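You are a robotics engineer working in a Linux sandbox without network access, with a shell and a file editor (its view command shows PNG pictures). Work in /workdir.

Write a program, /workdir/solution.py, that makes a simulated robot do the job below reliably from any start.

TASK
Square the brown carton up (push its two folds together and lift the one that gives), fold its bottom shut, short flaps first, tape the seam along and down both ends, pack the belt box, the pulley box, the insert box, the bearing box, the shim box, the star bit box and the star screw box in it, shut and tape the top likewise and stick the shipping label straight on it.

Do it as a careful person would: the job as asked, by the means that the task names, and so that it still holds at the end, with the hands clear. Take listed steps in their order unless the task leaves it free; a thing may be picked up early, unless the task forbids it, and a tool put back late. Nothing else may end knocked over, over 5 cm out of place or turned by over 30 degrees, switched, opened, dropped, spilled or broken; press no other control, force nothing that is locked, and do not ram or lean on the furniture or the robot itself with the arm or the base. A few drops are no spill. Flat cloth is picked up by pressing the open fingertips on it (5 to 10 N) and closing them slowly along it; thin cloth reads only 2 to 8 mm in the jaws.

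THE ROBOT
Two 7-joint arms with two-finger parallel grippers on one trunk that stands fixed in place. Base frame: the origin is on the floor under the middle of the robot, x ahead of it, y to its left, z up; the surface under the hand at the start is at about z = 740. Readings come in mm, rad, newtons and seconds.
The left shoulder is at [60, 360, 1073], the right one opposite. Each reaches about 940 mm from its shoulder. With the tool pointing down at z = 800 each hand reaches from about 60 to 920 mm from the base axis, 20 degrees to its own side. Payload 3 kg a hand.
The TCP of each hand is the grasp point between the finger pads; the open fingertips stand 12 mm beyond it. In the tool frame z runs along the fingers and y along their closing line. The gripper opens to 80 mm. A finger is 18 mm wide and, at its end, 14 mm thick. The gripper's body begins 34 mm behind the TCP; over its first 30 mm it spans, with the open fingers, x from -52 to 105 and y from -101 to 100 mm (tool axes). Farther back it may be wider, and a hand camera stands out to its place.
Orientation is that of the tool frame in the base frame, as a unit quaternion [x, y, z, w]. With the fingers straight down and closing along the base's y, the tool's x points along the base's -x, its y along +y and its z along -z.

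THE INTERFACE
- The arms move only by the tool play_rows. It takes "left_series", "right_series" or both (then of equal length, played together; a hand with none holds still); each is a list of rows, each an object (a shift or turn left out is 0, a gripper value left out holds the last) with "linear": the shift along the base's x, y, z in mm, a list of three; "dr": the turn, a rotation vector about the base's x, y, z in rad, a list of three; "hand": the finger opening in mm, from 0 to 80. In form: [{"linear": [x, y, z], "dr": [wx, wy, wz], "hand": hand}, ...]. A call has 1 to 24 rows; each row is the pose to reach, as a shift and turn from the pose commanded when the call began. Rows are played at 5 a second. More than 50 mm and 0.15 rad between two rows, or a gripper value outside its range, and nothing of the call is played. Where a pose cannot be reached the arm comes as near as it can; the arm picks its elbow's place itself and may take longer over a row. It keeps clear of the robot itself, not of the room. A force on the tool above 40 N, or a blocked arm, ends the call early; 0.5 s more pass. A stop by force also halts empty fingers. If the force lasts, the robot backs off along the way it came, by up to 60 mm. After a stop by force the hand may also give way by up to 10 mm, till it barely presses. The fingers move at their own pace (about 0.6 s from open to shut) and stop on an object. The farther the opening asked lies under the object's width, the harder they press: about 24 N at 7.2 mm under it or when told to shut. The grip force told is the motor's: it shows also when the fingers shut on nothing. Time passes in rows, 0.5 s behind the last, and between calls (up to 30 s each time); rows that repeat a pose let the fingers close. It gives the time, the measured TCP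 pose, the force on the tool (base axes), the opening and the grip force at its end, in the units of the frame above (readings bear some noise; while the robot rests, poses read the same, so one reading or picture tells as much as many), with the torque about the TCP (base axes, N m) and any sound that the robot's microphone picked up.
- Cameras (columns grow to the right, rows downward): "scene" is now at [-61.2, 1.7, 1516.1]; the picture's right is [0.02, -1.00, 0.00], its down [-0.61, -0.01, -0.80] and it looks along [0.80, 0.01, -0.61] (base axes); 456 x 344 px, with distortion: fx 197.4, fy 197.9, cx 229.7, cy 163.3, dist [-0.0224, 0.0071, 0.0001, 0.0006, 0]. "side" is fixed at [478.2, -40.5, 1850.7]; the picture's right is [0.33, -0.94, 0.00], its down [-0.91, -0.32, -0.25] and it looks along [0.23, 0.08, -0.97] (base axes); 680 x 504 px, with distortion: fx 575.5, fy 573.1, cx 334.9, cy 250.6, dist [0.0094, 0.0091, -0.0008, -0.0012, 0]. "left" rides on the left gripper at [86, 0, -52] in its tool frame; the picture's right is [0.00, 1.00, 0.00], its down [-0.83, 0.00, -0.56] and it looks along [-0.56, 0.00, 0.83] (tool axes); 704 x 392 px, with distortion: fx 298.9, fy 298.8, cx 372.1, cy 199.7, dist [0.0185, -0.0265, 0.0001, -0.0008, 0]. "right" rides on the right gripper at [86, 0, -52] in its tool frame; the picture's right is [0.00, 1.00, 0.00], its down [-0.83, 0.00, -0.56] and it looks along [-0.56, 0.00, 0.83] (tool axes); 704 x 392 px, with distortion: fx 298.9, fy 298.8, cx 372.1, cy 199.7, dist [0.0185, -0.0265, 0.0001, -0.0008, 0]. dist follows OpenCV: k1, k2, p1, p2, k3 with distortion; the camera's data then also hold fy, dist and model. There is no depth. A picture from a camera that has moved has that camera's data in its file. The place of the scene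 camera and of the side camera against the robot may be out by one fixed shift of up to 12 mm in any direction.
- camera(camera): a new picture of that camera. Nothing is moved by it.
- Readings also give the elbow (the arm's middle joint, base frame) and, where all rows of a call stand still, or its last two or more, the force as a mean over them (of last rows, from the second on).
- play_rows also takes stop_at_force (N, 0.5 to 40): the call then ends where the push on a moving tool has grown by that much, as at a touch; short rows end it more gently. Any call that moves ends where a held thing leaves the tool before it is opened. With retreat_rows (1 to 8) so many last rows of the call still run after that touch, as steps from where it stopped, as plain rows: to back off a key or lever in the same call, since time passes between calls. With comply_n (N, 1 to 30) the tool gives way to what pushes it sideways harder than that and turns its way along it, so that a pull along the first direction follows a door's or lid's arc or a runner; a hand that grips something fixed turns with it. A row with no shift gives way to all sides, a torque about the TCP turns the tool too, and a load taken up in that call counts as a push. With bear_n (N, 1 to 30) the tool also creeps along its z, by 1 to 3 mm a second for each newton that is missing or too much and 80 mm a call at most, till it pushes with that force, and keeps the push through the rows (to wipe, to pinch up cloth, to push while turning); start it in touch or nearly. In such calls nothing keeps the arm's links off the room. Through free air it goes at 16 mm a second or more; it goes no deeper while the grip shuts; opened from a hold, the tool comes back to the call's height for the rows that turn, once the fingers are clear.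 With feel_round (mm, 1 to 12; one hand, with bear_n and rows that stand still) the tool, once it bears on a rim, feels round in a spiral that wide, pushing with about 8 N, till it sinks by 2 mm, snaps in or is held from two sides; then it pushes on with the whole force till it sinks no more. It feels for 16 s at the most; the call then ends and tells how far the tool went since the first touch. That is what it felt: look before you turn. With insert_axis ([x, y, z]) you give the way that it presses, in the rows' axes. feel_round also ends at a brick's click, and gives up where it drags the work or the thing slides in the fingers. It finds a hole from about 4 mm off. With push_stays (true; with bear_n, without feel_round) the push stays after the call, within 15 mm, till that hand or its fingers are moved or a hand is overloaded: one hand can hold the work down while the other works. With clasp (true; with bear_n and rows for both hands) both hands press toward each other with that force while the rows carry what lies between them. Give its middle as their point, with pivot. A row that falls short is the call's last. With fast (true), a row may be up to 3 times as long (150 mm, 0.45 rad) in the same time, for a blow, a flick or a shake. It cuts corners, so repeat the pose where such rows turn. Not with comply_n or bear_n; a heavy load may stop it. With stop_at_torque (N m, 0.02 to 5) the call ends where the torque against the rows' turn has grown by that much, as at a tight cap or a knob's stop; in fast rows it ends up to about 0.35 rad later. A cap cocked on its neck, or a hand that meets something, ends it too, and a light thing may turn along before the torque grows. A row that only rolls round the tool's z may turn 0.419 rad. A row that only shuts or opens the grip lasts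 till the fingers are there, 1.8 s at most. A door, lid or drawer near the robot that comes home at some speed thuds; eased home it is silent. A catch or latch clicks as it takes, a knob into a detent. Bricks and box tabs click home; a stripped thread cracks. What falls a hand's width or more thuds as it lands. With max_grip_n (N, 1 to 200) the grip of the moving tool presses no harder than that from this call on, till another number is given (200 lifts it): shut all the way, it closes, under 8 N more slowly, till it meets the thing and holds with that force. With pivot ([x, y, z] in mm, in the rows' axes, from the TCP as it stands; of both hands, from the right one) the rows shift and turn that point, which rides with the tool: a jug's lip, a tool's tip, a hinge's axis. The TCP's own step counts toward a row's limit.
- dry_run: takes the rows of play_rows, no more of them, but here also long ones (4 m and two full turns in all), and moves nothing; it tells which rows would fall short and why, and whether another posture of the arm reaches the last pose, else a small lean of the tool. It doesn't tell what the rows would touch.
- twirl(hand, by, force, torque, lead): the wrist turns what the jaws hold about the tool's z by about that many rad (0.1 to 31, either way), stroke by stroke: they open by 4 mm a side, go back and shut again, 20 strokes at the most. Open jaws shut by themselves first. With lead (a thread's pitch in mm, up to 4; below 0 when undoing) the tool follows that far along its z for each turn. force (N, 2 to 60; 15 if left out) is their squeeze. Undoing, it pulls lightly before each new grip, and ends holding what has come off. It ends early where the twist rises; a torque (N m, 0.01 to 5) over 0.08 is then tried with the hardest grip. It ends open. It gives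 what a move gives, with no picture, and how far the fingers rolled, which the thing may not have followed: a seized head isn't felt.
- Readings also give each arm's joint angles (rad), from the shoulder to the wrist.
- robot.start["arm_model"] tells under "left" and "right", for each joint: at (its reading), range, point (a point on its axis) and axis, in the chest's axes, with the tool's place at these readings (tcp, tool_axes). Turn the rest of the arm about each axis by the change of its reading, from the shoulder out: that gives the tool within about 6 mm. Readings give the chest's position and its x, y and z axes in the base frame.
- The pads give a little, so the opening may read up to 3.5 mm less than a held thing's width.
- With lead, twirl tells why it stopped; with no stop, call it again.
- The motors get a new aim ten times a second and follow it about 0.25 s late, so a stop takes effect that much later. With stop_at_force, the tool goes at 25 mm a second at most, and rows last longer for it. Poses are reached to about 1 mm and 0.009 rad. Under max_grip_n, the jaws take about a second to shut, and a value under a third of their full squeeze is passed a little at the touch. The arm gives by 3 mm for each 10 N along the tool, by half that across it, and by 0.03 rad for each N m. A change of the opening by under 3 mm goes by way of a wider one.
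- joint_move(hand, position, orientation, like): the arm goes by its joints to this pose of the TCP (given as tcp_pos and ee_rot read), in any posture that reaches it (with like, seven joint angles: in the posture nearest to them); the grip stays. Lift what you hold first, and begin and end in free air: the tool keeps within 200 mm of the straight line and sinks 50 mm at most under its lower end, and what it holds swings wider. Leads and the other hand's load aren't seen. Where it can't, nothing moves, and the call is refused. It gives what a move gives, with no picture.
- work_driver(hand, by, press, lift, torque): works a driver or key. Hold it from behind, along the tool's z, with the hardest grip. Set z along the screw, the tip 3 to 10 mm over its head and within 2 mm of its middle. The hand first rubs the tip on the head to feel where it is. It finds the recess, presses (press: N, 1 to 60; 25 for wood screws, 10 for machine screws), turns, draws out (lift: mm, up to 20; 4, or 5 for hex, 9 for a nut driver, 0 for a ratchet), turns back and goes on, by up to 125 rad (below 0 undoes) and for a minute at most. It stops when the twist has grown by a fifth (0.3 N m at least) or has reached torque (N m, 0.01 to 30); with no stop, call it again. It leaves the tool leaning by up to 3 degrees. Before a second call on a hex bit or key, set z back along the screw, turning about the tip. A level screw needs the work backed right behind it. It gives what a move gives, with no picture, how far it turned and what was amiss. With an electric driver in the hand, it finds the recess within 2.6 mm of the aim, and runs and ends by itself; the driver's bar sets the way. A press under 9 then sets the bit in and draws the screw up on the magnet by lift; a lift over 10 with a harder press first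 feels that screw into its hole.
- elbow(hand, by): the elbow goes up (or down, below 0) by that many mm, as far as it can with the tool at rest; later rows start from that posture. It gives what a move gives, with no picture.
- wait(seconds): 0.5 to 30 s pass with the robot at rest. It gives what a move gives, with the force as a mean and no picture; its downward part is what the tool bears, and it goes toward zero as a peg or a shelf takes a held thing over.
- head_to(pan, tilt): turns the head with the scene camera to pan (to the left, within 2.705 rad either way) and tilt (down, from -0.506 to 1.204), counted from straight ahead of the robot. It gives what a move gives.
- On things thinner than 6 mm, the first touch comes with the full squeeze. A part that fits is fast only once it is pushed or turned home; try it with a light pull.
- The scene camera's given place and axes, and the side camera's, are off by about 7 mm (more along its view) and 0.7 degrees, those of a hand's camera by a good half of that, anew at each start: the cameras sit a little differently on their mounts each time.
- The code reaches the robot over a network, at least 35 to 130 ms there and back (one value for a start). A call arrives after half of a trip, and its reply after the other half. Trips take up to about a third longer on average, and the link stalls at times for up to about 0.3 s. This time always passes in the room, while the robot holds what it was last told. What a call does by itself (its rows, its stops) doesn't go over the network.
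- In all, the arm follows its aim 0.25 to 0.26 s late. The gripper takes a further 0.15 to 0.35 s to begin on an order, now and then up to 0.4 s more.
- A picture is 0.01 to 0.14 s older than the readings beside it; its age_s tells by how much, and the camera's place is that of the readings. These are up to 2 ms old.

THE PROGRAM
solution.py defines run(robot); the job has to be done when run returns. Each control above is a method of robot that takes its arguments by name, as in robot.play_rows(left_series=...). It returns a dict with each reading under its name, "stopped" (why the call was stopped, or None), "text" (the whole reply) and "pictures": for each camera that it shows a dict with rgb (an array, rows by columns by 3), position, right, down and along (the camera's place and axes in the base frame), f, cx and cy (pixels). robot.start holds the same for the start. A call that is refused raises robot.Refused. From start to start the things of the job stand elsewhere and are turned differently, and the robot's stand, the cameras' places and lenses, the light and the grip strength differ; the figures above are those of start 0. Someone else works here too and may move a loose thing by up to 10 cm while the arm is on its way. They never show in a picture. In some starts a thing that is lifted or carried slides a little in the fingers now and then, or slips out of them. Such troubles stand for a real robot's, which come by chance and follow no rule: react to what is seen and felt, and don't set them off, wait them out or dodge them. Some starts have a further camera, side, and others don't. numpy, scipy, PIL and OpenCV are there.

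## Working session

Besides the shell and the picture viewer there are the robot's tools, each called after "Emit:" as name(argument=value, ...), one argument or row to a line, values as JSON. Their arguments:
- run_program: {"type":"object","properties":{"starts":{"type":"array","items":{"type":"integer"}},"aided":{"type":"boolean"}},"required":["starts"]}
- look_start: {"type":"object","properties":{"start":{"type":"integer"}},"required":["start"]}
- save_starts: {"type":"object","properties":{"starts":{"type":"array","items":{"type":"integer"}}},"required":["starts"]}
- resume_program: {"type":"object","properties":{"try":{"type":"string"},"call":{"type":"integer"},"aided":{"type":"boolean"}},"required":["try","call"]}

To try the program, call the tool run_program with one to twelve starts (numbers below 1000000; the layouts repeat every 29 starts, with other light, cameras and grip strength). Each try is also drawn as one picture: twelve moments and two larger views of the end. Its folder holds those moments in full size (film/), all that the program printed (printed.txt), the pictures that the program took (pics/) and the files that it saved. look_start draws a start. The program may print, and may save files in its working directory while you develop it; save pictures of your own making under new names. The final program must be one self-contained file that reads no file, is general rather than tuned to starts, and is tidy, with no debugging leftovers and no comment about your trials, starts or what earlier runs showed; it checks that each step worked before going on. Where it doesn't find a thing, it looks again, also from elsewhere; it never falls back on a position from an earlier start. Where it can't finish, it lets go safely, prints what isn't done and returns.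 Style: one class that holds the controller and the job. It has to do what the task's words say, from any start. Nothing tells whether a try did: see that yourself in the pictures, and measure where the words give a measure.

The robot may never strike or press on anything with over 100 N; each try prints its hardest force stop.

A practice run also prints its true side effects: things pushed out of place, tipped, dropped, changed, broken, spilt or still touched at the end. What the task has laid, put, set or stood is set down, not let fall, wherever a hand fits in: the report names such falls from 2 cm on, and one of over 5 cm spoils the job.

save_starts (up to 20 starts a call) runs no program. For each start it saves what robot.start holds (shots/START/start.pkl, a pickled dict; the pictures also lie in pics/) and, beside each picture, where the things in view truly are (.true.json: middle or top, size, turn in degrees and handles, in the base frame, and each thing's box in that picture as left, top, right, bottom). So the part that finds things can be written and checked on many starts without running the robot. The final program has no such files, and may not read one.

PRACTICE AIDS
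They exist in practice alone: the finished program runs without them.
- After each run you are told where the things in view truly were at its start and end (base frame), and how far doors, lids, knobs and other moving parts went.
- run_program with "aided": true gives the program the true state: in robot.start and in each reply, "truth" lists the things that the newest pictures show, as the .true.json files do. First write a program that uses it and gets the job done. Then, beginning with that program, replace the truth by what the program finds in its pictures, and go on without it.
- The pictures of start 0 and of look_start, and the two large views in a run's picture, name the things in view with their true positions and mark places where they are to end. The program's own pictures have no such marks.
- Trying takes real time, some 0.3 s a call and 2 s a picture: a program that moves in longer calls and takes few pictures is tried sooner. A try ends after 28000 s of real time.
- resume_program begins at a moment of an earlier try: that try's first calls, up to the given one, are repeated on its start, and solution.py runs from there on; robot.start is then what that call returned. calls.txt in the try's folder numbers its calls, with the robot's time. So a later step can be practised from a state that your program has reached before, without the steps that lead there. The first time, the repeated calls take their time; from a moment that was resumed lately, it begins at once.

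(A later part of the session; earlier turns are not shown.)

```bash
cd /workdir; cat dev/job.py
```

```text
def sind(a): return np.sin(np.radians(a))
def cosd(a): return np.cos(np.radians(a))
class J(B):
    TZ=740
    def setc(b,c,yaw):
        b.c=V(c[0],c[1],0); b.yaw=yaw; b.t=rotv(Z,yaw)@X; b.s=np.cross(Z,b.t)
    def locate(b,name=None):
        b.cam('side',name); T=b.truth(); k=T.get('brown carton inside')
        if k is None: b.cam('scene'); k=b.truth().get('brown carton inside')
        if k is None: print('   not seen'); return
        b.setc(k['top'],(k['yaw']+100)%180-100); print('   c',k['top'],k['yaw'])
    def at(b,u,s,z): return b.c+u*b.t+s*b.s+z*Z
    def home(b):
        b.both(((560,300,1100),ydown(-60)),((600,-280,1100),ydown(60)))
    def flare(b,top):
        c,t,s=b.c,b.t,b.s
        def P(al,r=62): return fpush(c+80*s+top*Z,s,al,r,90,s,th=0),fpush(c-80*s+top*Z,-s,al,r,90,-s,th=0)
        L,R=P(-8)
        b.both((L[0]+Z*80+s*40,L[1],0),(R[0]+Z*80-s*40,R[1],0)); b.both((L[0]+Z*40,L[1]),(R[0]+Z*40,R[1]))
        b.both(L,R,stop_at_force=4)
        W=[P(al) for al in (0,15,30,45,30,10,0)]
        b.path(left=[w[0] for w in W],right=[w[1] for w in W],step=8)
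        L,R=P(0); b.both((L[0]+Z*60,L[1]),(R[0]+Z*60,R[1])); flaps(b,'flared')
    def shorts(b,top):
        c,t,s=b.c,b.t,b.s
        def P(al,r=58):
            be=np.interp(al,(-15,100),(94,70))
            return fpush(c-110*t+(top-3.5)*Z,t,al,r,be,-t),fpush(c+110*t+(top-3.5)*Z,-t,al,r,be,t)
        L,R=P(-15)
        b.both((b.at(-110,120,top+140),ydown(b.yaw-45)),(b.at(90,-120,top+140),ydown(b.yaw+135)))
        b.both((L[0]+Z*60,L[1]),(R[0]+Z*60,R[1])); b.both(L,R); b.tq('pre',q=True)
        W=[P(al) for al in (0,15,30,45,60,75,90,100)]
        b.path(left=[w[0] for w in W],right=[w[1] for w in W],step=8); flaps(b,'short'); b.wait(10)
        W=[P(al) for al in (80,60,40,30)]
        b.path(left=[w[0] for w in W],right=[w[1] for w in W],step=15)
        L,R=P(30); b.both((L[0]+Z*70,L[1]),(R[0]+Z*70,R[1])); flaps(b,'rel')
    def longs(b,top):
        c,t,s=b.c,b.t,b.s; p=c-50*s
        b.both((b.at(0,260,top+150),ydown(b.yaw-90)),(p+(top+130)*Z,ydown(b.yaw+90),80))
        b.go('right',p+(top+70)*Z); b.go('right',p+(top+6)*Z,step=8); flaps(b,'pressed')
        def lng(sg,al,r=42,be=58): return fpush(c+sg*80*s+top*Z,-sg*s,al,r,be,sg*s)
        L=lng(1,-35,62,82); b.go('left',L[0]+Z*60,L[1]); b.go('left',*L)
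        A=((-20,60,80),(0,58,75),(20,54,70),(40,50,64),(60,46,60),(75,43,58),(88,42,58))
        b.path(left=[lng(1,*a) for a in A],step=8); flaps(b,'long1')
        b.go('left',*lng(1,75,42))
        b.go('right',p+(top+120)*Z)
        R=lng(-1,-35,62,80); b.go('right',R[0]+Z*70,R[1],0); b.go('right',*R)
        b.path(right=[lng(-1,*a) for a in A[:-1]],step=8)
        b.both(lng(1,95,40),lng(-1,95,40),step=8); flaps(b,'both'); b.wait(10)
        for al in (70,45,25): b.both(lng(1,al,42,65),lng(-1,al,42,65))
        b.both(*[(b.cmd[h][0]+V(-20,sg*60,100),None) for h,sg in (('left',1),('right',-1))]); flaps(b,'rel')
    def get_gun(b):
        G=ydown(2)@rotv(Y,10)
        b.go('right',(695,-260.5,1000),G,70); b.go('right',(695,-260.5,768),G); b.hold('right',0); b.go('right',(695,-260.5,1020),G)
    def put_gun(b):
        G=ydown(2)@rotv(Y,10)
        b.go('right',(660,-280,1060),ydown(b.yaw)); b.go('right',(695,-260.5,900),G); b.go('right',(695,-260.5,785)); b.go('right',(695,-260.5,765),stop_at_force=4,step=4)
        b.hold('right',60); b.go('right',(695,-260.5,1000))
    def gq(b,tag):
        t,s=b.t,b.s
        b.wait(0.6); o=b.last; F=V(o['right_mean force'])+4.1*Z; tag=tag+str([l for l in o['text'].split('\n') if 'heard' in l] or ''); FL=V(o['left_mean force']); d=b.pose('right')[0]-b.cmd['right'][0]
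        b.cam('side'); T=b.truth(); ex=''
        w=T.get('brown carton back wall')
        if w: dc=V(w['centre'])-81.8*s-b.c; ex+=' carton %.0f %.0f'%(dc@t,dc@s)
        g=T.get('red tape gun')
        if g: ex+=' gun %s'%(b.pose('right')[1]@rotv(Y,-10)).T.dot(V(g['centre'])-b.pose('right')[0])
        print(tag,'dp',V(d@t,d@s,d[2]),'F',V(F@t,F@s,F[2]),'Ts %.2f'%(V(o['right_torque'])@s),'g%.1f'%o['right_finger_gap'],'FL',V(FL@t,FL@s,FL[2]),ex)
    def gp(b,u,z,th):
        p,R=gunpose(b.at(u,0,b.top+z),th,b.t); return p,R@rotv(Y,10)
    def tape1(b,top):
        c,t,s=b.c,b.t,b.s; b.top=top; gp=b.gp
        f=t*sind(30)-Z*cosd(30); RL=frame(f,x=-t)
        tip=lambda z,u=-20:b.at(u,0,top+z+4.5)-12*f
        b.go('left',tip(100),RL,80); b.go('left',tip(45)); b.go('left',tip(-5),step=8); flaps(b,'held')
        b.go('right',(690,-280,top+150),ydown(b.yaw-40))
        b.go('right',*gp(165,40,85)); b.go('right',*gp(140,-45,105)); b.gq('pre')
        b.go('right',*gp(120,-45,105),step=4); b.gq('wall')
        b.path(right=[gp(*a) for a in ((120,-20,105),(120,0,105),(120,8,103),(118,15,100),(112,19,100),(105,18,97),(98,12,95),(85,10,90),(55,10,90))],step=5); b.gq('top')
        b.go('left',tip(25)); b.go('left',tip(50,-60)+100*s)
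        f2=-s*sind(35)-Z*cosd(35); R2=frame(f2,x=s)
        b.go('left',b.at(10,120,top+50),R2,0); b.go('left',b.at(10,56,top+20)-12*f2); b.go('left',b.at(10,56,top+5-5)-12*f2,step=5); b.gq('L')
    def tape2(b):
        gp=b.gp
        b.path(right=[gp(*a) for a in ((-20,10,85),(-100,11,70))],step=10); b.gq('end')
        for a in ((-112,12,55),(-120,8,42),(-124,0,32),(-122,-10,30),(-121,-25,30),(-121,-45,30),(-121,-72,30)): b.go('right',*gp(*a),step=4,rstep=0.06); b.gq(str(a))
    def cut(b):
        gp=b.gp
        for th in (38,44,50,56): b.go('right',*gp(-121,-72,th),step=8,rstep=0.06); b.gq('th%d'%th)
        b.go('right',*gp(-135,-72,56),step=4); b.gq('away')
        b.go('right',*gp(-170,-60,56),step=8); b.gq('away')
    def clasp_pose(b,C,Rc,tau,gap):
        t,s,up=Rc.T; o=[]
        for sg in (1,-1):
            n=sg*s; f=-n*cosd(tau)-up*sind(tau); p=-n*sind(tau)+up*cosd(tau); e=9*np.sign(tau)
            o.append((C+n*(83.6+gap)+e*up-e*p-12*f,frame(f,x=-p)))
        return o
    def cq(b,tag):
        b.wait(0.5); o=b.last; n=unit(b.pose('left')[0]-b.pose('right')[0]); FL,FR=V(o['left_mean force']),V(o['right_mean force'])
        print(tag,'squeeze %.1f %.1f'%(FL@n,-FR@n),FL,FR,'dp',*[b.pose(h)[0]-b.cmd[h][0] for h in ('left','right')],b.q('left')[4:],b.q('right')[4:])
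        return (FL@n-FR@n)/2
    def turn(b):
        R0=rotv(Z,b.yaw); C=b.at(0,0,925-75)
        L,R=b.clasp_pose(C,R0,35,30)
        b.both((L[0]+Z*130,L[1],80),(R[0]+Z*130,R[1],80)); b.both(L,R); b.cq('pre')
        gap=2
        while gap>-12:
            b.both(*b.clasp_pose(C,R0,35,gap),step=8)
            if b.cq('gap%d'%gap)>8: break
            gap-=2
        def to(C,R,tau,**k): return b.both(*b.clasp_pose(V(C),R,tau,gap),step=25,**k)
        to(C+Z*30,R0,35); b.cq('lift'); to((650,-10,930),rotv(Z,-12),18); b.cq('a'); to((610,0,950),np.eye(3),0); b.cq('b'); b.cam('scene','c0')
        for a in (45,90,135,180): to((610,0,950),rotv(Y,a),0); b.cq(a)
        b.cam('scene','c1')
        F=rotv(Y,180)
        to((650,-10,900),rotv(Z,-10)@F,-12); b.cq('c'); to((660,-10,835),rotv(Z,-17)@F,-20); b.cq('d'); b.tr('carton')
        to((660,-10,805),rotv(Z,-17)@F,-20,stop_at_force=3); b.cq('down')
        b.both(*[(b.cmd[h][0]+rotv(Z,-17)@Y*sg*25,None) for h,sg in (('left',1),('right',-1))],step=8)
        b.both(*[(b.cmd[h][0]+V(-40,sg*60,200),None) for h,sg in (('left',1),('right',-1))]); flaps(b,'turned','s1')
    def flare2(b,top,amax,wait=0):
        c,t,s=b.c,b.t,b.s
        def P(al,r=62): return fpush(c+80*s+top*Z,s,al,r,90,s,th=0),fpush(c-80*s+top*Z,-s,al,r,90,-s,th=0)
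        L,R=P(-8)
        b.both((L[0]+Z*80+s*40,L[1],0),(R[0]+Z*80-s*40,R[1],0)); b.both((L[0]+Z*40,L[1]),(R[0]+Z*40,R[1]))
        b.both(L,R,stop_at_force=4)
        W=[P(al) for al in np.arange(0,amax+1,15)]
        b.path(left=[w[0] for w in W],right=[w[1] for w in W],step=8); flaps(b,'out')
        if wait: b.wait(wait)
        W=[P(al) for al in (amax-20,amax-40,amax-55)]
        b.path(left=[w[0] for w in W],right=[w[1] for w in W],step=15)
        L,R=W[-1]; b.both((L[0]+Z*80,L[1]),(R[0]+Z*80,R[1])); flaps(b,'flared')
    def pick(b,k,H,depth=10):
        yaw=(k['yaw']+180)%180-180; p=V(k['centre']); p[2]=740+H-depth+12; R=ydown(yaw)
        b.go('left',p*V(1,1,0)+1000*Z,R,72); b.go('left',p+Z*40); b.go('left',p); b.hold('left',0); b.tq('grip'); b.go('left',p*V(1,1,0)+1000*Z); b.tq('up')
    def flare3(b,top,amax,wait=0):
        c,t,s=b.c,b.t,b.s
        def P(al,ar,r=62):
            return fpush(c-110*t+(top-3.5)*Z,-t,al,r,np.interp(al,(-8,40),(96,90)),-t,th=0),fpush(c+110*t+(top-3.5)*Z,t,ar,r,np.interp(ar,(-12,40),(92,76)),t,th=0)
        L,R=P(-12,-12)
        b.both((b.at(-110,120,top+140),ydown(b.yaw-45),0),(b.at(90,-120,top+140),ydown(b.yaw+135),0))
        b.both((L[0]+Z*50,L[1]),(R[0]+Z*50,R[1]))
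        b.both(L,R,stop_at_force=4)
        W=[P(*a) for a in ((0,0),(15,14),(30,24),(45,30),(60,34),(75,37),(90,39),(amax,40))]
        b.path(left=[w[0] for w in W],right=[w[1] for w in W],step=8); flaps(b,'out')
        if wait: b.wait(wait)
        W=[P(*a) for a in ((80,25),(60,10),(45,0))]
        b.path(left=[w[0] for w in W],right=[w[1] for w in W],step=15)
        L,R=W[-1]; b.both((L[0]+Z*80,L[1]),(R[0]+Z*80,R[1])); 
        b.both((b.at(-110,120,top+160),ydown(b.yaw-45)),(b.at(90,-120,top+160),ydown(b.yaw+135))); flaps(b,'flared')
    def shorts2(b,top):
        c,t,s=b.c,b.t,b.s
        def P(al,ar,r=58):
            return fpush(c-110*t+(top-3.5)*Z,t,al,r,np.interp(al,(-75,-20,20,100),(62,72,82,70)),-t),fpush(c+110*t+(top-3.5)*Z,-t,ar,r,np.interp(ar,(-30,0,100),(104,96,70)),t)
        L,R=P(-75,-28)
        b.both((b.at(-110,120,top+160),ydown(b.yaw-45),0),(b.at(90,-120,top+160),ydown(b.yaw+135),0))
        b.both((L[0]-L[1][:,2]*100,L[1]),(R[0]+Z*60,R[1])); b.both(L,R); b.tq('pre',q=True)
        for a in ((-60,-16),(-45,-4),(-30,6),(-15,15),(0,22),(15,30),(30,40),(45,50),(60,62),(75,75),(90,90),(100,100)):
            b.both(*P(*a),step=8)
            if a[0] in(-30,0,30,100): flaps(b,'short')
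        b.wait(10)
        W=[P(al,al) for al in (80,60,40,30)]
        b.path(left=[w[0] for w in W],right=[w[1] for w in W],step=15)
        L,R=P(30,30); b.both((L[0]+Z*70,L[1]),(R[0]+Z*70,R[1])); flaps(b,'rel')
    def longs2(b,top):
        c,t,s=b.c,b.t,b.s; p=c-50*s
        b.both((b.at(0,260,top+150),ydown(b.yaw-90)),(p+(top+130)*Z,ydown(b.yaw+90),80))
        b.go('right',p+(top+70)*Z); b.go('right',p+(top+6)*Z,step=8); flaps(b,'pressed')
        def lng(sg,al,r=42,be=58): return fpush(c+sg*80*s+top*Z,-sg*s,al,r,be,sg*s)
        L=lng(1,-72,58,66); b.go('left',L[0]-L[1][:,2]*100,L[1]); b.go('left',*L)
        A=((-55,58,66),(-40,58,66),(-20,58,68),(0,58,72),(20,54,70),(40,50,64),(60,46,60),(75,43,58),(88,42,58))
        b.path(left=[lng(1,*a) for a in A],step=8); flaps(b,'long1')
        b.go('left',*lng(1,75,42))
        b.go('right',p+(top+120)*Z)
        R=lng(-1,-72,58,66); b.go('right',R[0]-R[1][:,2]*110,R[1],0); b.go('right',*R)
        b.path(right=[lng(-1,*a) for a in A[:-1]],step=8)
        b.both(lng(1,95,40),lng(-1,95,40),step=8); flaps(b,'both'); b.wait(10)
        for al in (70,45,25): b.both(lng(1,al,42,65),lng(-1,al,42,65))
        b.both(*[(b.cmd[h][0]+V(-20,sg*60,100),None) for h,sg in (('left',1),('right',-1))]); flaps(b,'rel')
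    def pack(b):
        PL=(('belt box',80,44,28,-32,30,0),('pulley box',54,54,30,44,30,0),('insert box',62,42,22,-36,25,4),('bearing box',44,44,28,42,25,6),('shim box',58,38,20,-37,25,3),('star bit box',70,28,20,38,25,3),('star screw box',52,34,22,-37,25,5))
        lev={1:744,-1:744}
        b.go('right',(560,-330,1080))
        for name,L,W,H,s0,tau,dep in PL:
            b.go('left',(520,420,1080),ydown(-90)); b.locate(); k=b.truth().get(name)
            if k is None: b.cam('left'); k=b.truth()[name]
            sg=int(np.sign(s0)); off=abs(s0)-30; C=[]
            for n in range(-4,5):
                yaw=k['yaw']+90*n; w=L if n%2 else W
                if not -215<yaw<30 or w>72: continue
                for ta,lean in ((tau,0),(tau,8),(tau,-8),(tau+8,0)):
                    R=ydown(yaw)@rotv(X,lean)@rotv(Y,ta); p=V(k['centre'])-off*ydown(yaw)[:,0]; p[2]=740+H-dep
                    if np.linalg.norm(p-207*R[:,2]-V(60,360,1073))<785: C.append((w+abs(lean)+ta+abs(yaw+90)/20,p,R,ta,w,yaw,lean))
            _,p,R,tau,w,yaw,lean=min(C,key=lambda a:a[0]); print(name,yaw,tau,lean,w)
            b.go('left',p+Z*120,R,min(80,w+20)); b.go('left',p+Z*30); b.go('left',p,step=10); b.hold('left',0); b.tq('grip'); b.go('left',p+V(-20,0,200))
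            R2=ydown(b.yaw-90*sg)@rotv(Y,tau); mid=(V(630,150,990),ydown(-90 if sg>0 else -30)@rotv(Y,tau))
            b.go('left',*mid); b.go('left',b.at(0,30*sg,980),R2)
            z=lev[sg]+H-dep
            b.go('left',b.at(0,30*sg,900)); ok=b.go('left',b.at(0,30*sg,z+15),stop_at_force=3); b.tq('in %s'%ok)
            b.go('left',b.at(0,30*sg,z-5),stop_at_force=2,step=3); b.tq('touch at %.1f'%(b.pose('left')[0][2]-z))
            b.hold('left',min(80,w+16)); b.go('left',b.at(0,30*sg,980)); b.cam('left','af_'+name.split()[-2]); lev[sg]+=H
            k=b.truth().get(name)
            if k: d=V(k['centre'])-b.c; print('  ',name,V(d@b.t,d@b.s,d[2]),k['yaw']-b.yaw,k['tilt'])
            b.go('left',*mid)
    def gp2(b,q,th):
        p,R=gunpose(b.at(q[0],0,b.top+q[1]),th,b.t); return p+R[:,0]*b.da,R@rotv(Y,10)
    def give(b,th):
        a=V(sind(th+10),cosd(th+10)); return 0.42*np.eye(2)+1.05*np.outer(a,a)
    def roll(b,q,a,th,F0,tag=''):
        n=V(cosd(a),sind(a)); C=b.give(th)
        for k in range(8):
            p,R=b.gp2(V(q)+b.e-C@n*F0,th)
            b.path(right=[(p,R),(p,R),(p,R)],step=6,rstep=0.07)
            f=V(b.last['right_mean force'] if 'right_mean force' in b.last else b.last['right_contact_force'])-b.f0; f=V(f@b.t,f[2])
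            er=f@n-F0; drag=f@V(n[1],-n[0])-0.15*abs(f@n)
            b.e+=n*(3 if drag>2.5 else np.clip(0.8*er*(n@C@n),-3,4))
            print(tag,V(q),'F',f,'e',b.e,'g%.1f'%b.last['right_finger_gap'],'L%.0f'%b.F('left')[2])
            if abs(b.e).max()>20: raise SystemExit('lost')
            if (-F0*0.45<er<4 and drag<=2.5) or 'snap' in b.last['text']: break
    def press(b,h,F,lim=14):
        for k in range(5):
            b.path(**{h:[(None,None)]*3}); d=F-b.last[h+'_mean force'][2]
            print('press',h,b.pose(h)[0],b.last[h+'_mean force'])
            if abs(d)<2: break
            b.go(h,b.cmd[h][0]-Z*np.clip(d*0.45,-4,5))
    def tape(b,top,da):
        c,t,s=b.c,b.t,b.s; b.top=top; b.da=da
        f=t*sind(30)-Z*cosd(30); RL=frame(f,x=-t)
        tip=lambda z,u=-20:b.at(u,0,top+z+4.5)-12*f
        b.go('left',tip(100),RL,70); b.go('left',tip(50)); b.go('left',tip(8),step=8); b.go('left',tip(5),None,30); b.go('left',tip(-4),step=4); b.press('left',15); flaps(b,'held')
        b.go('right',(690,-280,top+150),ydown(b.yaw-40))
        b.go('right',*b.gp2((165,45),85)); b.go('right',*b.gp2((142,-44),105)); b.wait(0.6); b.f0=V(b.last['right_mean force'])
        b.e=V(12,0)
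        arc=lambda sg,a:V(sg*110.5,-3)+15*V(cosd(a),sind(a))
        for z in (-44,-44,-25,-8): b.roll((125.5,z),0,105,6.5,'far')
        for a,th,F in ((20,104,5.5),(45,102,5),(70,99,5),(90,96,6)): b.roll(arc(1,a),a,th,F,'c')
        for u,F in ((100,9),(80,12),(55,12)): b.roll((u,12),90,90,F,'top')
        b.da+=b.e[1]; b.e[1]=0; print('da',b.da)
        b.go('left',tip(25)); b.go('left',tip(50,-60)+100*s)
        f2=-s*sind(35)-Z*cosd(35); R2=frame(f2,x=s)
        b.go('left',b.at(10,120,top+50),R2,80); b.go('left',b.at(0,64,top+20)-12*f2); b.go('left',b.at(0,64,top+5-6)-12*f2,step=5); b.press('left',15)
        for u,th,F in ((10,86,12),(-40,80,12),(-80,74,12),(-100,68,9),(-110.5,62,6)): b.roll((u,12),90,th,F,'top')
        for a,th in ((112,54),(135,45),(158,36),(180,30)): b.roll(arc(-1,a),a,th,5.5,'c')
        for z in (-14,-29,-44): b.roll((-125.5,z),180,30,6.5,'near')
        for th in (37,43,49,55):
            b.roll((-125.5,-44),180,th,6,'cut')
            if 'snap' in b.last['text']: break
        b.go('right',*b.gp2(b.e+(-140,-44),th),step=4); b.go('right',*b.gp2(b.e+(-175,-34),th),step=8)
        b.go('left',b.cmd['left'][0]+V(0,40,60)); b.go('left',b.cmd['left'][0]+V(0,40,100)); b.go('right',*b.gp2((-170,120),80))
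```

```bash
cd /workdir; for f in e3 e7 e8 e9 e10 e19 e20 e21 e25 e26 e30 e31; do echo "## $f"; cat dev/$f.py; done; cat dev/mk.sh; cat dev/vis.py
```

```text
## e3
def run(robot):
    b=B(robot)
    RL=rotv(Z,-90)@DOWN; RR=rotv(Z,90)@DOWN
    b.path(left=[((725,200,850),RL,0),((725,200,775),RL,0)],right=[((725,-100,850),RR,0),((725,-100,775),RR,0)]); b.rep()
    for h in ('left','right'):
        b.go(h,b.cmd[h][0]-Z*25,stop_at_force=5,step=3); b.rep(h)
    for h in ('left','right'):
        b.go(h,b.cmd[h][0]-Z*2); b.rep(h)
    d=V(-120,-45,0)
    b.path(left=[(b.cmd['left'][0]+d,)],right=[(b.cmd['right'][0]+d,)],step=15); b.rep('dragged')
    b.path(left=[(b.cmd['left'][0]+Z*40,)],right=[(b.cmd['right'][0]+Z*40,)])
    b.path(left=[((605,220,800),),((605,220,755),)],right=[((605,-210,800),),((605,-210,755),)],step=20); b.rep()
    T=b.tr('carton',name='a')
    b.cam('left','l0'); b.cam('right','r0')
    b.go('left',(605,203,755),step=4); b.rep()
    b.go('right',(605,-180,755),stop_at_force=5,step=3); b.rep()
    p=b.cmd['right'][0]
    c=p+Y*160
    for a in (3,6,10,15,20,30,40,50):
        ar=np.radians(a)
        b.go('right',c+V(0,-160*np.cos(ar)+1.5,160*np.sin(ar)),step=5); b.rep(a)
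        if a in (6,20,50): b.tr('wall',name='s%d'%a); b.cam('left','l%d'%a); b.cam('right','r%d'%a)
## e7
def run(robot):
    b=B(robot); R0=np.c_[-Y,X,Z]
    def tq(tag,t=1.5):
        b.wait(t); o=b.last
        F=(V(o['left_mean force'])-V(o['right_mean force']))/2; T=o['left_torque'][0]+o['right_torque'][0]
        ph=b.truth(b.r.camera(camera='side')).get('brown carton left wall',{}).get('now',np.nan); a=np.radians(ph)
        print(tag,ph,'M %.2f'%(T+0.09*(F@V(0,np.sin(a),np.cos(a)))),'F',F,'T %.2f %.2f'%(o['left_torque'][0],o['right_torque'][0]),'g',o['left_finger_gap'],o['right_finger_gap'],o.get('sound',''))
    def to(ph,fl=10):
        L,R=pinch(V(606,20,880),R0,ph,fl); b.path(left=[L],right=[R],step=15,rstep=0.07); tq('ph%d'%ph)
    for ph in (90,70,55,90,110,130): to(ph)
    tq('hold',10); tq('hold',20)
    for ph in (110,90,70,90,130,150,160,170): to(ph,10 if ph<150 else 16)
    b.cam('scene','sc'); b.cam('side','sd')
    for ph in (150,130,110,90,75): to(ph)
## e8
def run(robot):
    b=B(robot); R0=np.c_[-Y,X,Z]
    def tq(tag): b.wait(0.5); o=b.last; print(tag,'t%.0f'%o['t'],*['%s dp%s F%s g%.1f'%(h[0],b.pose(h)[0]-b.cmd[h][0],V(o[h+'_mean force']),o[h+'_finger_gap']) for h in ('left','right')],o.get('sound',''))
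    def to(c,R,ph,fl,**k):
        L,Rr=pinch(V(c),R,ph,fl); b.path(left=[L],right=[Rr],step=30,rstep=0.1,**k)
    for a in (20,45,70,90): to((606+a*0.6,20,880+a*0.35),rotv(Y,a)@R0,90,10)
    R1=rotv(Y,90)@R0; tq('up'); print(b.last['left_joint angles'],b.last['right_joint angles'])
    to((660,20,900),R1,112,5); to((660,20,900),R1,135,0); tq('135'); b.tr('wall')
    to((660,20,900),R1,112,5); to((660,20,900),R1,92,5); to((660,20,880),R1,92,5)
    to((660,20,860),R1,92,5,stop_at_force=3); tq('down')
    b.path(left=[(None,None,30)]*3,right=[(None,None,30)]*3)
    b.path(left=[(b.cmd['left'][0]+V(0,10,60),None)],right=[(b.cmd['right'][0]+V(0,-10,60),None)])
    b.path(left=[(b.cmd['left'][0]+V(0,100,30),None)],right=[(b.cmd['right'][0]+V(0,-100,30),None)])
    b.tr('carton',name='s0'); b.wait(10); b.tr('wall'); b.cam('scene','sc')
## e9
def run(robot):
    b=B(robot); R0=np.c_[-Y,X,Z]; phi=16.6
    c=V(606,85-80*np.cos(np.radians(phi)),743.6+80*np.sin(np.radians(phi)))
    L,R=pinch(c,R0,phi,back=50)
    b.both(((450,300,980),None,18),((450,-300,980),None,18))
    b.jm('left',L[0]+V(-10,60,80),L[1],like=[1.16,0.79,-0.19,2.53,-2.37,1.67,-1.08]); b.tq('jl',q=True)
    b.jm('right',R[0]+V(-10,-60,80),R[1],like=[0.96,0.75,-0.05,2.5,-2.48,1.56,1.38]); b.tq('jr',q=True)
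    b.both(L,R); b.tq('pre',q=True)
    b.both(*pinch(c,R0,phi),stop_at_force=4); b.tq('in',q=True)
    b.grip(0); b.tq('grip')
    def to(c,ph,fl,**k): return b.both(*pinch(V(c),R0,ph,fl),step=25,rstep=0.1,**k)
    for ph,z,fl in ((25,790,0),(40,820,5),(60,845,10),(90,850,10),(110,850,5),(137,850,0)): to((606,20,z),ph,fl)
    b.tq('135',q=True); b.tr('left wall')
    to((636,20,850),110,5); to((666,20,840),88,5); to((666,20,815),88,5,stop_at_force=3); b.tq('down',q=True); b.tr('carton')
    b.grip(24)
    b.both(*[(b.cmd[h][0]-b.cmd[h][1][:,2]*45,None) for h in ('left','right')],step=15)
    b.both(*[(b.cmd[h][0]+V(-60,s*100,100),None) for h,s in (('left',1),('right',-1))]); b.tq('away',q=True)
    b.tr('carton',name='s0'); b.cam('scene','c0')
## e10
def run(robot):
    b=B(robot); R0=np.c_[-Y,X,Z]
    def to(c,R,ph,fl,**k): return b.both(*pinch(V(c),R,ph,fl),step=25,rstep=0.07,**k)
    b.wait(20)
    to((606,20,850),R0,110,5); to((606,20,860),R0,90,2)
    for a in (15,30,45,60,75,90): to((606+a*0.6,20,860+a*0.5),rotv(Y,a)@R0,90,2); print(a,b.q('left'),b.q('right'))
    R1=rotv(Y,90)@R0
    to((660,20,880),R1,90,2)
    to((660,20,860),R1,90,2,stop_at_force=3); b.tq('down'); b.tr('carton')
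    b.grip(30)
    b.both(*[(b.cmd[h][0]+V(0,0,60),None) for h in ('left','right')],step=15)
    b.both(*[(b.cmd[h][0]+V(0,s*100,30),None) for h,s in (('left',1),('right',-1))])
    b.tr('carton',name='s0'); b.cam('scene','sc')
## e19
def run(robot):
    b=J(robot); R0=np.c_[-Y,X,Z]; R1=rotv(Y,90)@R0
    def to(c,R,ph,fl,**k): return b.both(*pinch(V(c),R,ph,fl),step=25,rstep=0.07,**k)
    R2=rotv(Z,66)@R1
    to((645,10,900),rotv(Z,30)@R1,90,2); to((653,-21,890),R2,90,2); print(b.q('left'),b.q('right'))
    to((653,-21,880),R2,90,2); to((653,-21,860),R2,90,2,stop_at_force=3)
    b.grip(30)
    b.both(*[(b.cmd[h][0]+V(-10,0,60),None) for h in ('left','right')],step=15)
    b.both(((600,250,1080),ydown(-114),0),((600,-250,1080),ydown(66),0))
    b.locate('s0'); b.flare(921.5); b.locate(); b.shorts(921.5); b.locate(); b.longs(921.5); b.locate('s1')
    b.get_gun(); b.tape1(925); flaps(b,'t1','s2'); b.tape2(); flaps(b,'t2','s3'); b.cam('scene','c3'); b.cut(); flaps(b,'cut','s4'); b.cam('scene','c4')
## e20
def run(robot):
    b=J(robot); b.setc((665,-23),-23); b.top=925
    b.go('left',b.cmd['left'][0]+V(0,60,100))
    b.go('right',*b.gp(-170,70,80)); b.put_gun(); b.tr('gun',name='s0')
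    b.both(((620,250,1050),ydown(-113)),((620,-250,1050),ydown(67))); b.locate()
    b.turn()
    b.both(((560,250,1080),ydown(-60)),((560,-250,1080),ydown(0)))
    b.go('left',*b.lookpose(V(560,20,790),(1,-0.3,-0.7),300,Z)); b.cam('left','l0'); b.cam('scene','c2')
## e21
def run(robot):
    b=J(robot); b.both(((560,250,1080),ydown(-107)),((560,-250,1080),ydown(73))); b.locate()
    b.flare2(844,90,8); b.both(((560,300,1080),None),((560,-300,1080),None)); b.locate('s0')
    T=b.truth(); print([(n,k['size']) for n,k in T.items() if 'box' in n])
    for name,H,s0,z in (('pulley box',30,-20,806),('star screw box',22,40,885),('bearing box',28,-20,870)):
        b.pick(T[name],H)
        b.go('left',b.at(0,s0,1000),ydown(b.yaw-90)); b.go('left',b.at(0,s0,z+60)); b.go('left',b.at(0,s0,z),stop_at_force=3); b.tq('in'); b.tr(name)
        b.hold('left',66); b.go('left',b.at(0,s0,1000)); b.go('left',(560,300,1080)); b.tr(name)
    b.cam('side','s1')
## e25
def run(robot):
    b=J(robot); b.both(((560,250,1080),ydown(-107)),((560,-250,1080),ydown(73))); b.locate()
    b.flare3(844,100,10); b.both(((600,250,1080),ydown(-107)),((600,-250,1080),ydown(73))); b.locate()
    b.flare2(844,90,8); b.both(((560,300,1080),None),((560,-300,1080),None)); b.locate('s0')
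    b.pack(); b.go('left',(520,420,1080),ydown(-90)); flaps(b,'packed','s1')
## e26
def run(robot):
    b=J(robot); b.locate(); b.shorts2(844); b.both(((560,300,1080),ydown(-90)),((560,-300,1080),ydown(70))); b.locate('s0'); b.longs2(844); b.both(((560,300,1080),ydown(-90)),((560,-300,1080),ydown(30))); b.locate('s1')
## e30
def run(robot):
    b=J(robot); b.setc((667,-17),-16); b.get_gun(); b.tape(848,6); b.put_gun()
    b.go('right',(560,-300,1080)); b.locate()
    b.go('left',(560,200,1050),ydown(-60)); b.go('left',*b.lookpose(b.at(-113,0,800),b.t-0.7*Z,250,-Z)); b.cam('left','l0')
    b.go('left',(560,250,1080),ydown(-60))
    b.go('right',(700,-100,1080),ydown(90)); b.go('right',*b.lookpose(b.at(113,0,810),-0.6*b.t-Z,220,-Z)); b.cam('right','r0')
    b.go('right',(700,-100,1080),ydown(90)); b.go('right',(600,-300,1080),ydown(90))
## e31
def run(robot):
    b=J(robot); b.setc((668,-16),-15); top=848; t,s=b.t,b.s
    f=V(cosd(38),0,-sind(38)); R=frame(f,x=-Y); P=V(826,-380,816)-33*f
    b.go('right',(680,-380,1000),ydown(90),54); b.go('right',(720,-380,900),R); b.go('right',P-40*X); b.cam('right','r0')
    b.go('right',P,step=8); b.hold('right',0); b.tq('grip'); b.tr('label')
    for d in (10,30,100): b.go('right',P+d*V(-0.5,0,0.85),step=8)
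    b.cam('right','r1'); print({k:v for k,v in b.truth().get('shipping label',{}).items()})
    def lp(dip,hz,u=None):
        f=t*cosd(dip)-Z*sind(dip)
        u=57-np.sqrt(76**2-min(hz,70)**2)
        return b.at(u,-38,top+hz)-33*f,frame(f,x=-s)
    b.go('right',(660,-250,1000)); b.go('right',lp(35,54)[0]+Z*50,lp(35,54)[1]); b.tq('over',q=True); b.cam('right','r2')
    f2=-s*sind(50)-Z*cosd(50); R2=frame(f2,x=s)
    b.go('left',b.at(30,220,top+120),R2,60); b.go('left',b.at(30,66,top+30)-12*f2); b.go('left',b.at(30,66,top+5)-12*f2,step=5); b.press('left',12); b.cam('left','l0')
    for dip,hz in ((35,54),(38,45),(45,35),(52,22),(60,10),(65,2)):
        b.go('right',*lp(dip,hz),step=6); b.tq(hz)
    b.hold('right',16); b.tq('open'); b.cam('left','l1')
    p,R=b.cmd['right']
    for d in (10,25,50): b.go('right',p-d*R[:,2]-0.3*d*t,step=5); b.tq(d); b.tr('shipping',cam='left',name='w%d'%d)
    b.go('right',p+V(-80,-100,100)); b.tr('shipping',name='s0'); b.cam('left','l2')
#!/bin/bash
cd /workdir; cat dev/lib.py dev/job.py "$@" > solution.py
import numpy as np, cv2, pickle, json
def load(f):
    if f.endswith('.pkl'): return pickle.load(open(f,'rb'))
    d=json.load(open(f[:-4]+'.json')); d['rgb']=cv2.imread(f)[:,:,::-1].copy(); return d
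def proj(P,pts):
    q=np.asarray(pts,float)-np.asarray(P['position'])
    z=q@np.asarray(P['along']); x=q@np.asarray(P['right'])/z; y=q@np.asarray(P['down'])/z
    k1,k2,p1,p2,k3=P['dist']; r=x*x+y*y; d=1+k1*r+k2*r*r+k3*r**3
    u=x*d+2*p1*x*y+p2*(r+2*x*x); v=y*d+p1*(r+2*y*y)+2*p2*x*y
    o=np.stack([P['f']*u+P['cx'],P['fy']*v+P['cy']],-1); o[(z<1)|(r>2.6)]=-1000
    return o
def ray(P,uv):
    K=np.array([[P['f'],0,P['cx']],[0,P['fy'],P['cy']],[0,0,1]])
    n=cv2.undistortPoints(np.array(uv,float).reshape(-1,1,2),K,np.array(P['dist'],float)).reshape(-1,2)
    d=n[:,:1]*np.asarray(P['right'])+n[:,1:]*np.asarray(P['down'])+np.asarray(P['along'])
    return d/np.linalg.norm(d,axis=1,keepdims=True)
def hit(P,uv,o,n=(0,0,1)):
    if np.isscalar(o): o=(0,0,o)
    d=ray(P,uv); n=np.asarray(n,float); c=np.asarray(P['position'])
    return c+d*(((np.asarray(o)-c)@n)/(d@n))[:,None]
def tri(obs):
    A=np.zeros((3,3)); b=np.zeros(3)
    for P,uv in obs:
        d=ray(P,uv)[0]; M=np.eye(3)-np.outer(d,d); A+=M; b+=M@np.asarray(P['position'])
    return np.linalg.solve(A,b)
def ortho(P,o,eu,ev,ur,vr,s=3,grid=20):
    us=np.arange(ur[0],ur[1],1/s); vs=np.arange(vr[1],vr[0],-1/s)
    pts=np.asarray(o,float)+us[None,:,None]*np.asarray(eu,float)+vs[:,None,None]*np.asarray(ev,float)
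    m=proj(P,pts).astype(np.float32)
    im=cv2.remap(P['rgb'][:,:,::-1].copy(),m[...,0],m[...,1],cv2.INTER_CUBIC)
    if grid:
        ov=im.copy()
        for u in range(int(np.ceil(ur[0]/grid))*grid,int(ur[1]),grid):
            x=int((u-ur[0])*s); cv2.line(ov,(x,0),(x,im.shape[0]),(255,255,0),1); cv2.putText(im,str(u),(x+2,12),0,0.4,(0,255,255),1)
        for v in range(int(np.ceil(vr[0]/grid))*grid,int(vr[1]),grid):
            y=int((vr[1]-v)*s); cv2.line(ov,(0,y),(im.shape[1],y),(255,255,0),1); cv2.putText(im,str(v),(2,y-2),0,0.4,(0,255,255),1)
        im=cv2.addWeighted(im,0.75,ov,0.25,0)
    return im
```

```bash
cd /workdir; cat dev/kin.py | head -100; cat tmp/mont.py; ls runs | head -70; ls shots/5 shots/5/pics; cat shots/5/pics/*side*.true.json | head -c 2500
```

```text
import numpy as np, pickle
from scipy.spatial.transform import Rotation as Rot
from scipy.optimize import least_squares
_S=pickle.load(open('/workdir/shots/0/start.pkl','rb'))
M=_S['arm_model']; CH=np.array([0,0,1073.])
def rod(a,t):
    K=np.array([[0,-a[2],a[1]],[a[2],0,-a[0]],[-a[1],a[0],0]]); return np.eye(3)+np.sin(t)*K+(1-np.cos(t))*K@K
def fk(h,q,full=False):
    m=M[h]; R=np.eye(3); t=np.zeros(3); P=[];A=[]
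    for i in range(7):
        a=np.array(m['axis'][i]); a=a/np.linalg.norm(a); p=np.array(m['point'][i])
        P.append(R@p+t+CH); A.append(R@a)
        Ri=rod(a,q[i]-m['at'][i]); t=R@(p-Ri@p)+t; R=R@Ri
    p=R@np.array(m['tcp'])+t+CH; Rt=R@np.array(m['tool_axes']).T
    return (p,Rt,np.array(P),np.array(A)) if full else (p,Rt)
def ik(h,p,R,q0,it=60,qn=None):
    lim=np.array(M[h]['range']); q=np.array(q0,float); mid=lim.mean(1); half=(lim[:,1]-lim[:,0])/2
    for k in range(it):
        pp,RR,P,A=fk(h,q,True)
        e=np.r_[(p-pp)/300,Rot.from_matrix(R@RR.T).as_rotvec()]
        J=np.r_[np.cross(A,pp-P).T/300,A.T]
        Ji=J.T@np.linalg.inv(J@J.T+1e-3*np.eye(6))
        dq=Ji@e
        if k<it-15:
            g=-((q-mid)/half)**5*0.3 if qn is None else (np.array(qn)-q)*0.2
            dq+=(np.eye(7)-Ji@J)@g
        n=np.abs(dq).max()
        if n>0.3: dq*=0.3/n
        q=np.clip(q+dq,lim[:,0],lim[:,1])
    pp,RR=fk(h,q)
    err=np.linalg.norm(p-pp)+200*np.linalg.norm(Rot.from_matrix(R@RR.T).as_rotvec())
    return q,err,np.minimum(q-lim[:,0],lim[:,1]-q).min()
def sols(h,p,R,n=12,seed=0):
    lim=np.array(M[h]['range']); rs=np.random.RandomState(seed); out=[]
    for i in range(n):
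        q0=np.array(M['left']['at']) if i==0 else lim[:,0]+(lim[:,1]-lim[:,0])*rs.uniform(0.15,0.85,7)
        q,e,m=ik(h,np.array(p,float),R,q0,80)
        if e<1: out.append((m,q,fk(h,q,True)[2][3]))
    return sorted(out,key=lambda a:-a[0])
def manifold(h,p,R,n=40,seed=0):
    lim=np.array(M[h]['range']); rs=np.random.RandomState(seed); out=[]
    for i in range(n):
        q0=lim[:,0]+(lim[:,1]-lim[:,0])*rs.uniform(0.1,0.9,7); q0[0]=rs.uniform(-1.2,1.5); q0[1]=rs.uniform(0,1.5); q0[2]=rs.uniform(-1.5,1.5)
        q,e,m=ik(h,np.array(p,float),R,q0,30,qn=None if False else q0)
        if e<1 and m>0.1 and q[1]>-0.3 and abs(q[2])<2.0 and all(np.abs(q-o[1]).max()>0.25 for o in out): out.append((m,q,fk(h,q,True)[2][3]))
    return sorted(out,key=lambda a:a[2][1])
def track(h,poses,q,k=5,null=True):
    out=[]
    for A,B_ in zip(poses,poses[1:]):
        rv=Rot.from_matrix(B_[1]@A[1].T).as_rotvec()
        for f in np.linspace(1/k,1,k): q,er,m=ik(h,A[0]+(B_[0]-A[0])*f,Rot.from_rotvec(rv*f).as_matrix()@A[1],q,18 if null else 8)
        out.append((er,m,q))
    return out
LIM=np.array(M['left']['range'])
def _geo():
    p,R,P,A=fk('right',np.zeros(7),True); return p,R,P,A
def aik(h,p,R,q7):
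    """all solutions with this q7"""
    p0,R0,P,A=fk(h,np.zeros(7),True); S=P[0]; W0=P[4]
    # wrist centre in the tool frame for q7
    R7=rod(A[6],q7); pt=R7@(p0-P[6])+P[6]; Rt=R7@R0
    G=R@Rt.T; W=p+G@(W0-pt); a6=G@A[5]
    d=np.linalg.norm(W-S)
    e1=S-P[3]; e2=W0-P[3]; a4=A[3]; e1=e1-a4*(e1@a4); e2=e2-a4*(e2@a4)
    cs=(e1@e1+e2@e2-d*d)/(2*np.linalg.norm(e1)*np.linalg.norm(e2))
    if abs(cs)>1: return []
    base=np.arctan2(np.cross(e2,e1)@a4,e2@e1); out=[]
    for sg in (1,-1):
        q4=(base+sg*np.arccos(cs)+np.pi)%(2*np.pi)-np.pi
        if not LIM[3,0]<=q4<=LIM[3,1]: continue
        R4=rod(a4,q4); v=R4.T@(S-P[3])+P[3]-W0   # shoulder seen from the forearm
        u=G.T@(S-W)                              # shoulder seen from link 6
        # rod(A5,q5)@rod(A6,q6)@u = v
        a5,a6_=A[4],A[5]; n=np.cross(a5,a6_)
        al,be=v@a5,u@a6_; g2=d*d-al*al-be*be
        if g2<0: continue
        for s2 in (1,-1):
            w=al*a5+be*a6_+s2*np.sqrt(g2)*n
            ang=lambda ax,x,y:np.arctan2(np.cross(x,y)@ax,x@y-(x@ax)*(y@ax))
            q6=ang(a6_,u,w); q5=ang(a5,w,v)
            if q6<LIM[5,0]: q6+=2*np.pi
            R3=G@(R4@rod(a5,q5)@rod(a6_,q6)).T
            z=R3@Z_
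            for s3 in (1,-1):
                q2=s3*np.arccos(np.clip(z[2],-1,1)); q1=np.arctan2(s3*z[1],s3*z[0])
                Rr=(rod(A[0],q1)@rod(A[1],q2)).T@R3; q3=np.arctan2(Rr[1,0],Rr[0,0])
                q=np.array([q1,q2,q3,q4,q5,q6,q7]); m=np.minimum(q-LIM[:,0],LIM[:,1]-q).min()
                out.append((m,q,S+R3@(P[3]-S)))
    return out
Z_=np.array([0,0,1.])
def scan(h,p,R,step=0.15,mm=0.0):
    o=[]
    for q7 in np.arange(LIM[6,0]+0.02,LIM[6,1],step): o+=[s for s in aik(h,np.array(p,float),R,q7) if s[0]>mm and abs(s[1][2])<2.2 and s[1][1]>-0.6]
    return o
import sys
from PIL import Image, ImageDraw
# usage: mont.py out cols scale files...
out,cols,sc=sys.argv[1],int(sys.argv[2]),float(sys.argv[3])
ims=[]
for f in sys.argv[4:]:
    crop=None
    if '@' in f: f,c=f.split('@'); crop=tuple(map(int,c.split(',')))
    m=Image.open(f).convert('RGB')
    if crop: m=m.crop(crop)
    m=m.resize((int(m.width*sc),int(m.height*sc)),Image.LANCZOS)
    ImageDraw.Draw(m).text((3,3),f.split('/')[-1],fill=(255,255,0)); ims.append(m)
w=max(m.width for m in ims); h=max(m.height for m in ims)
W=Image.new('RGB',(w*cols,h*((len(ims)+cols-1)//cols)))
for i,m in enumerate(ims): W.paste(m,((i%cols)*w,(i//cols)*h))
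W.save(out)
003_start5
004_start5
005_start5
006_start5
007_start5
008_start5
009_start5
010_start5
011_start5
012_start5
013_start5
014_start5
015_start5
016_start5
017_start5
018_start5
019_start5
020_start5
021_start5
022_start5
023_start5
024_start5
025_start5
026_start5
027_start5
028_start5
029_start5
030_start5
031_start5
032_start5
033_start5
034_start5
035_start5
036_start5
037_start5
038_start5
039_start5
040_start5
041_start5
042_start5
043_start5
044_start5
045_start5
046_start5
047_start5
048_start5
049_start5
050_start5
051_start5
052_start5
053_start5
054_start5
055_start5
056_start5
shots/5:
pics
start.pkl

shots/5/pics:
000_left.json
000_left.png
000_left.true.json
000_right.json
000_right.png
000_right.true.json
000_scene.json
000_scene.png
000_scene.true.json
000_side.json
000_side.png
000_side.true.json
{"time_s": 0.0, "things": [{"name": "brown carton", "centre": [725.0, 130.0, 742.0], "size": [220.0, 101.0, 4.0], "yaw": -90.0, "tilt": 0, "foot_top_z": [740.0, 743.0]}, {"name": "belt box", "centre": [710.0, 320.0, 754.0], "size": [80.0, 44.0, 28.0], "yaw": -92.0, "tilt": 0, "foot_top_z": [740.0, 768.0], "box": [297, 154, 321, 188]}, {"name": "brown carton inside", "top": [680.0, 130.0, 823.0], "size": [208.0, 148.0], "yaw": -90.0}, {"name": "pulley box", "centre": [800.0, 310.0, 755.0], "size": [54.0, 54.0, 30.0], "yaw": -86.0, "tilt": 0, "foot_top_z": [740.0, 770.0], "box": [329, 151, 355, 179]}, {"name": "insert box", "centre": [625.0, 315.0, 751.0], "size": [62.0, 42.0, 22.0], "yaw": -87.0, "tilt": 0, "foot_top_z": [740.0, 762.0], "box": [267, 168, 290, 196]}, {"name": "bearing box", "centre": [640.0, 415.0, 754.0], "size": [44.0, 44.0, 28.0], "yaw": -95.0, "tilt": 0, "foot_top_z": [740.0, 768.0], "box": [263, 138, 284, 160]}, {"name": "shim box",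 "centre": [885.0, 340.0, 750.0], "size": [58.0, 38.0, 20.0], "yaw": -88.0, "tilt": 0, "foot_top_z": [740.0, 760.0], "box": [358, 137, 379, 161]}, {"name": "star bit box", "centre": [805.0, 415.0, 750.0], "size": [70.0, 28.0, 20.0], "yaw": -94.0, "tilt": 0, "foot_top_z": [740.0, 760.0], "box": [323, 120, 340, 147]}, {"name": "star screw box", "centre": [725.0, 420.0, 751.0], "size": [52.0, 34.0, 22.0], "yaw": -84.0, "tilt": 0, "foot_top_z": [740.0, 762.0], "box": [293, 128, 313, 151]}, {"name": "shipping label", "centre": [845.0, -380.0, 815.0], "size": [76.0, 114.0, 0.0], "yaw": -90.0, "tilt": 0, "foot_top_z": [814.0, 816.0], "box": [436, 394, 502, 450]}, {"name": "brown carton back bottom flap", "centre": [634.0, -30.0, 751.0], "handles": [[601.0, -66.0, 751.0]], "moves": "turns", "axis": [0.0, -1.0, 0.0], "pivot": [674.0, -30.0, 751.0], "now": 0.0, "shut_open": [90.0, 0.0], "box": [293, 258, 351, 351]}, {"name": "brown carton back wall", "centre": [725.0, -30.0, 751.0], "moves": "turns", "axis": [-1.0, 0.0, 0.0], "pivot": [725.0, -140.0, 749.0], "now": 178.0, "shut_open": [90.0, 0.0], "box": [323, 244, 393, 341]}, {"name": "brown carton front bottom flap", "centre": [634.0, 130.0, 742.0], "handles": [[601.0, 166.0, 742.0]], "moves": "turns", "axis": [0.0, 1.0, 0.0], "pivot": [674.0, 130.0, 742.0], "now": 0.0, "shut_open": [90.0, 0.0], "box": [276, 212, 323, 283]}, {"name": "brown carton left bottom flap", "centre": [638.0, 160.0, 748.0], "handles": [[605.0, 134.0, 749.0]], "moves": "turns", "axis": [0.0, -
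```

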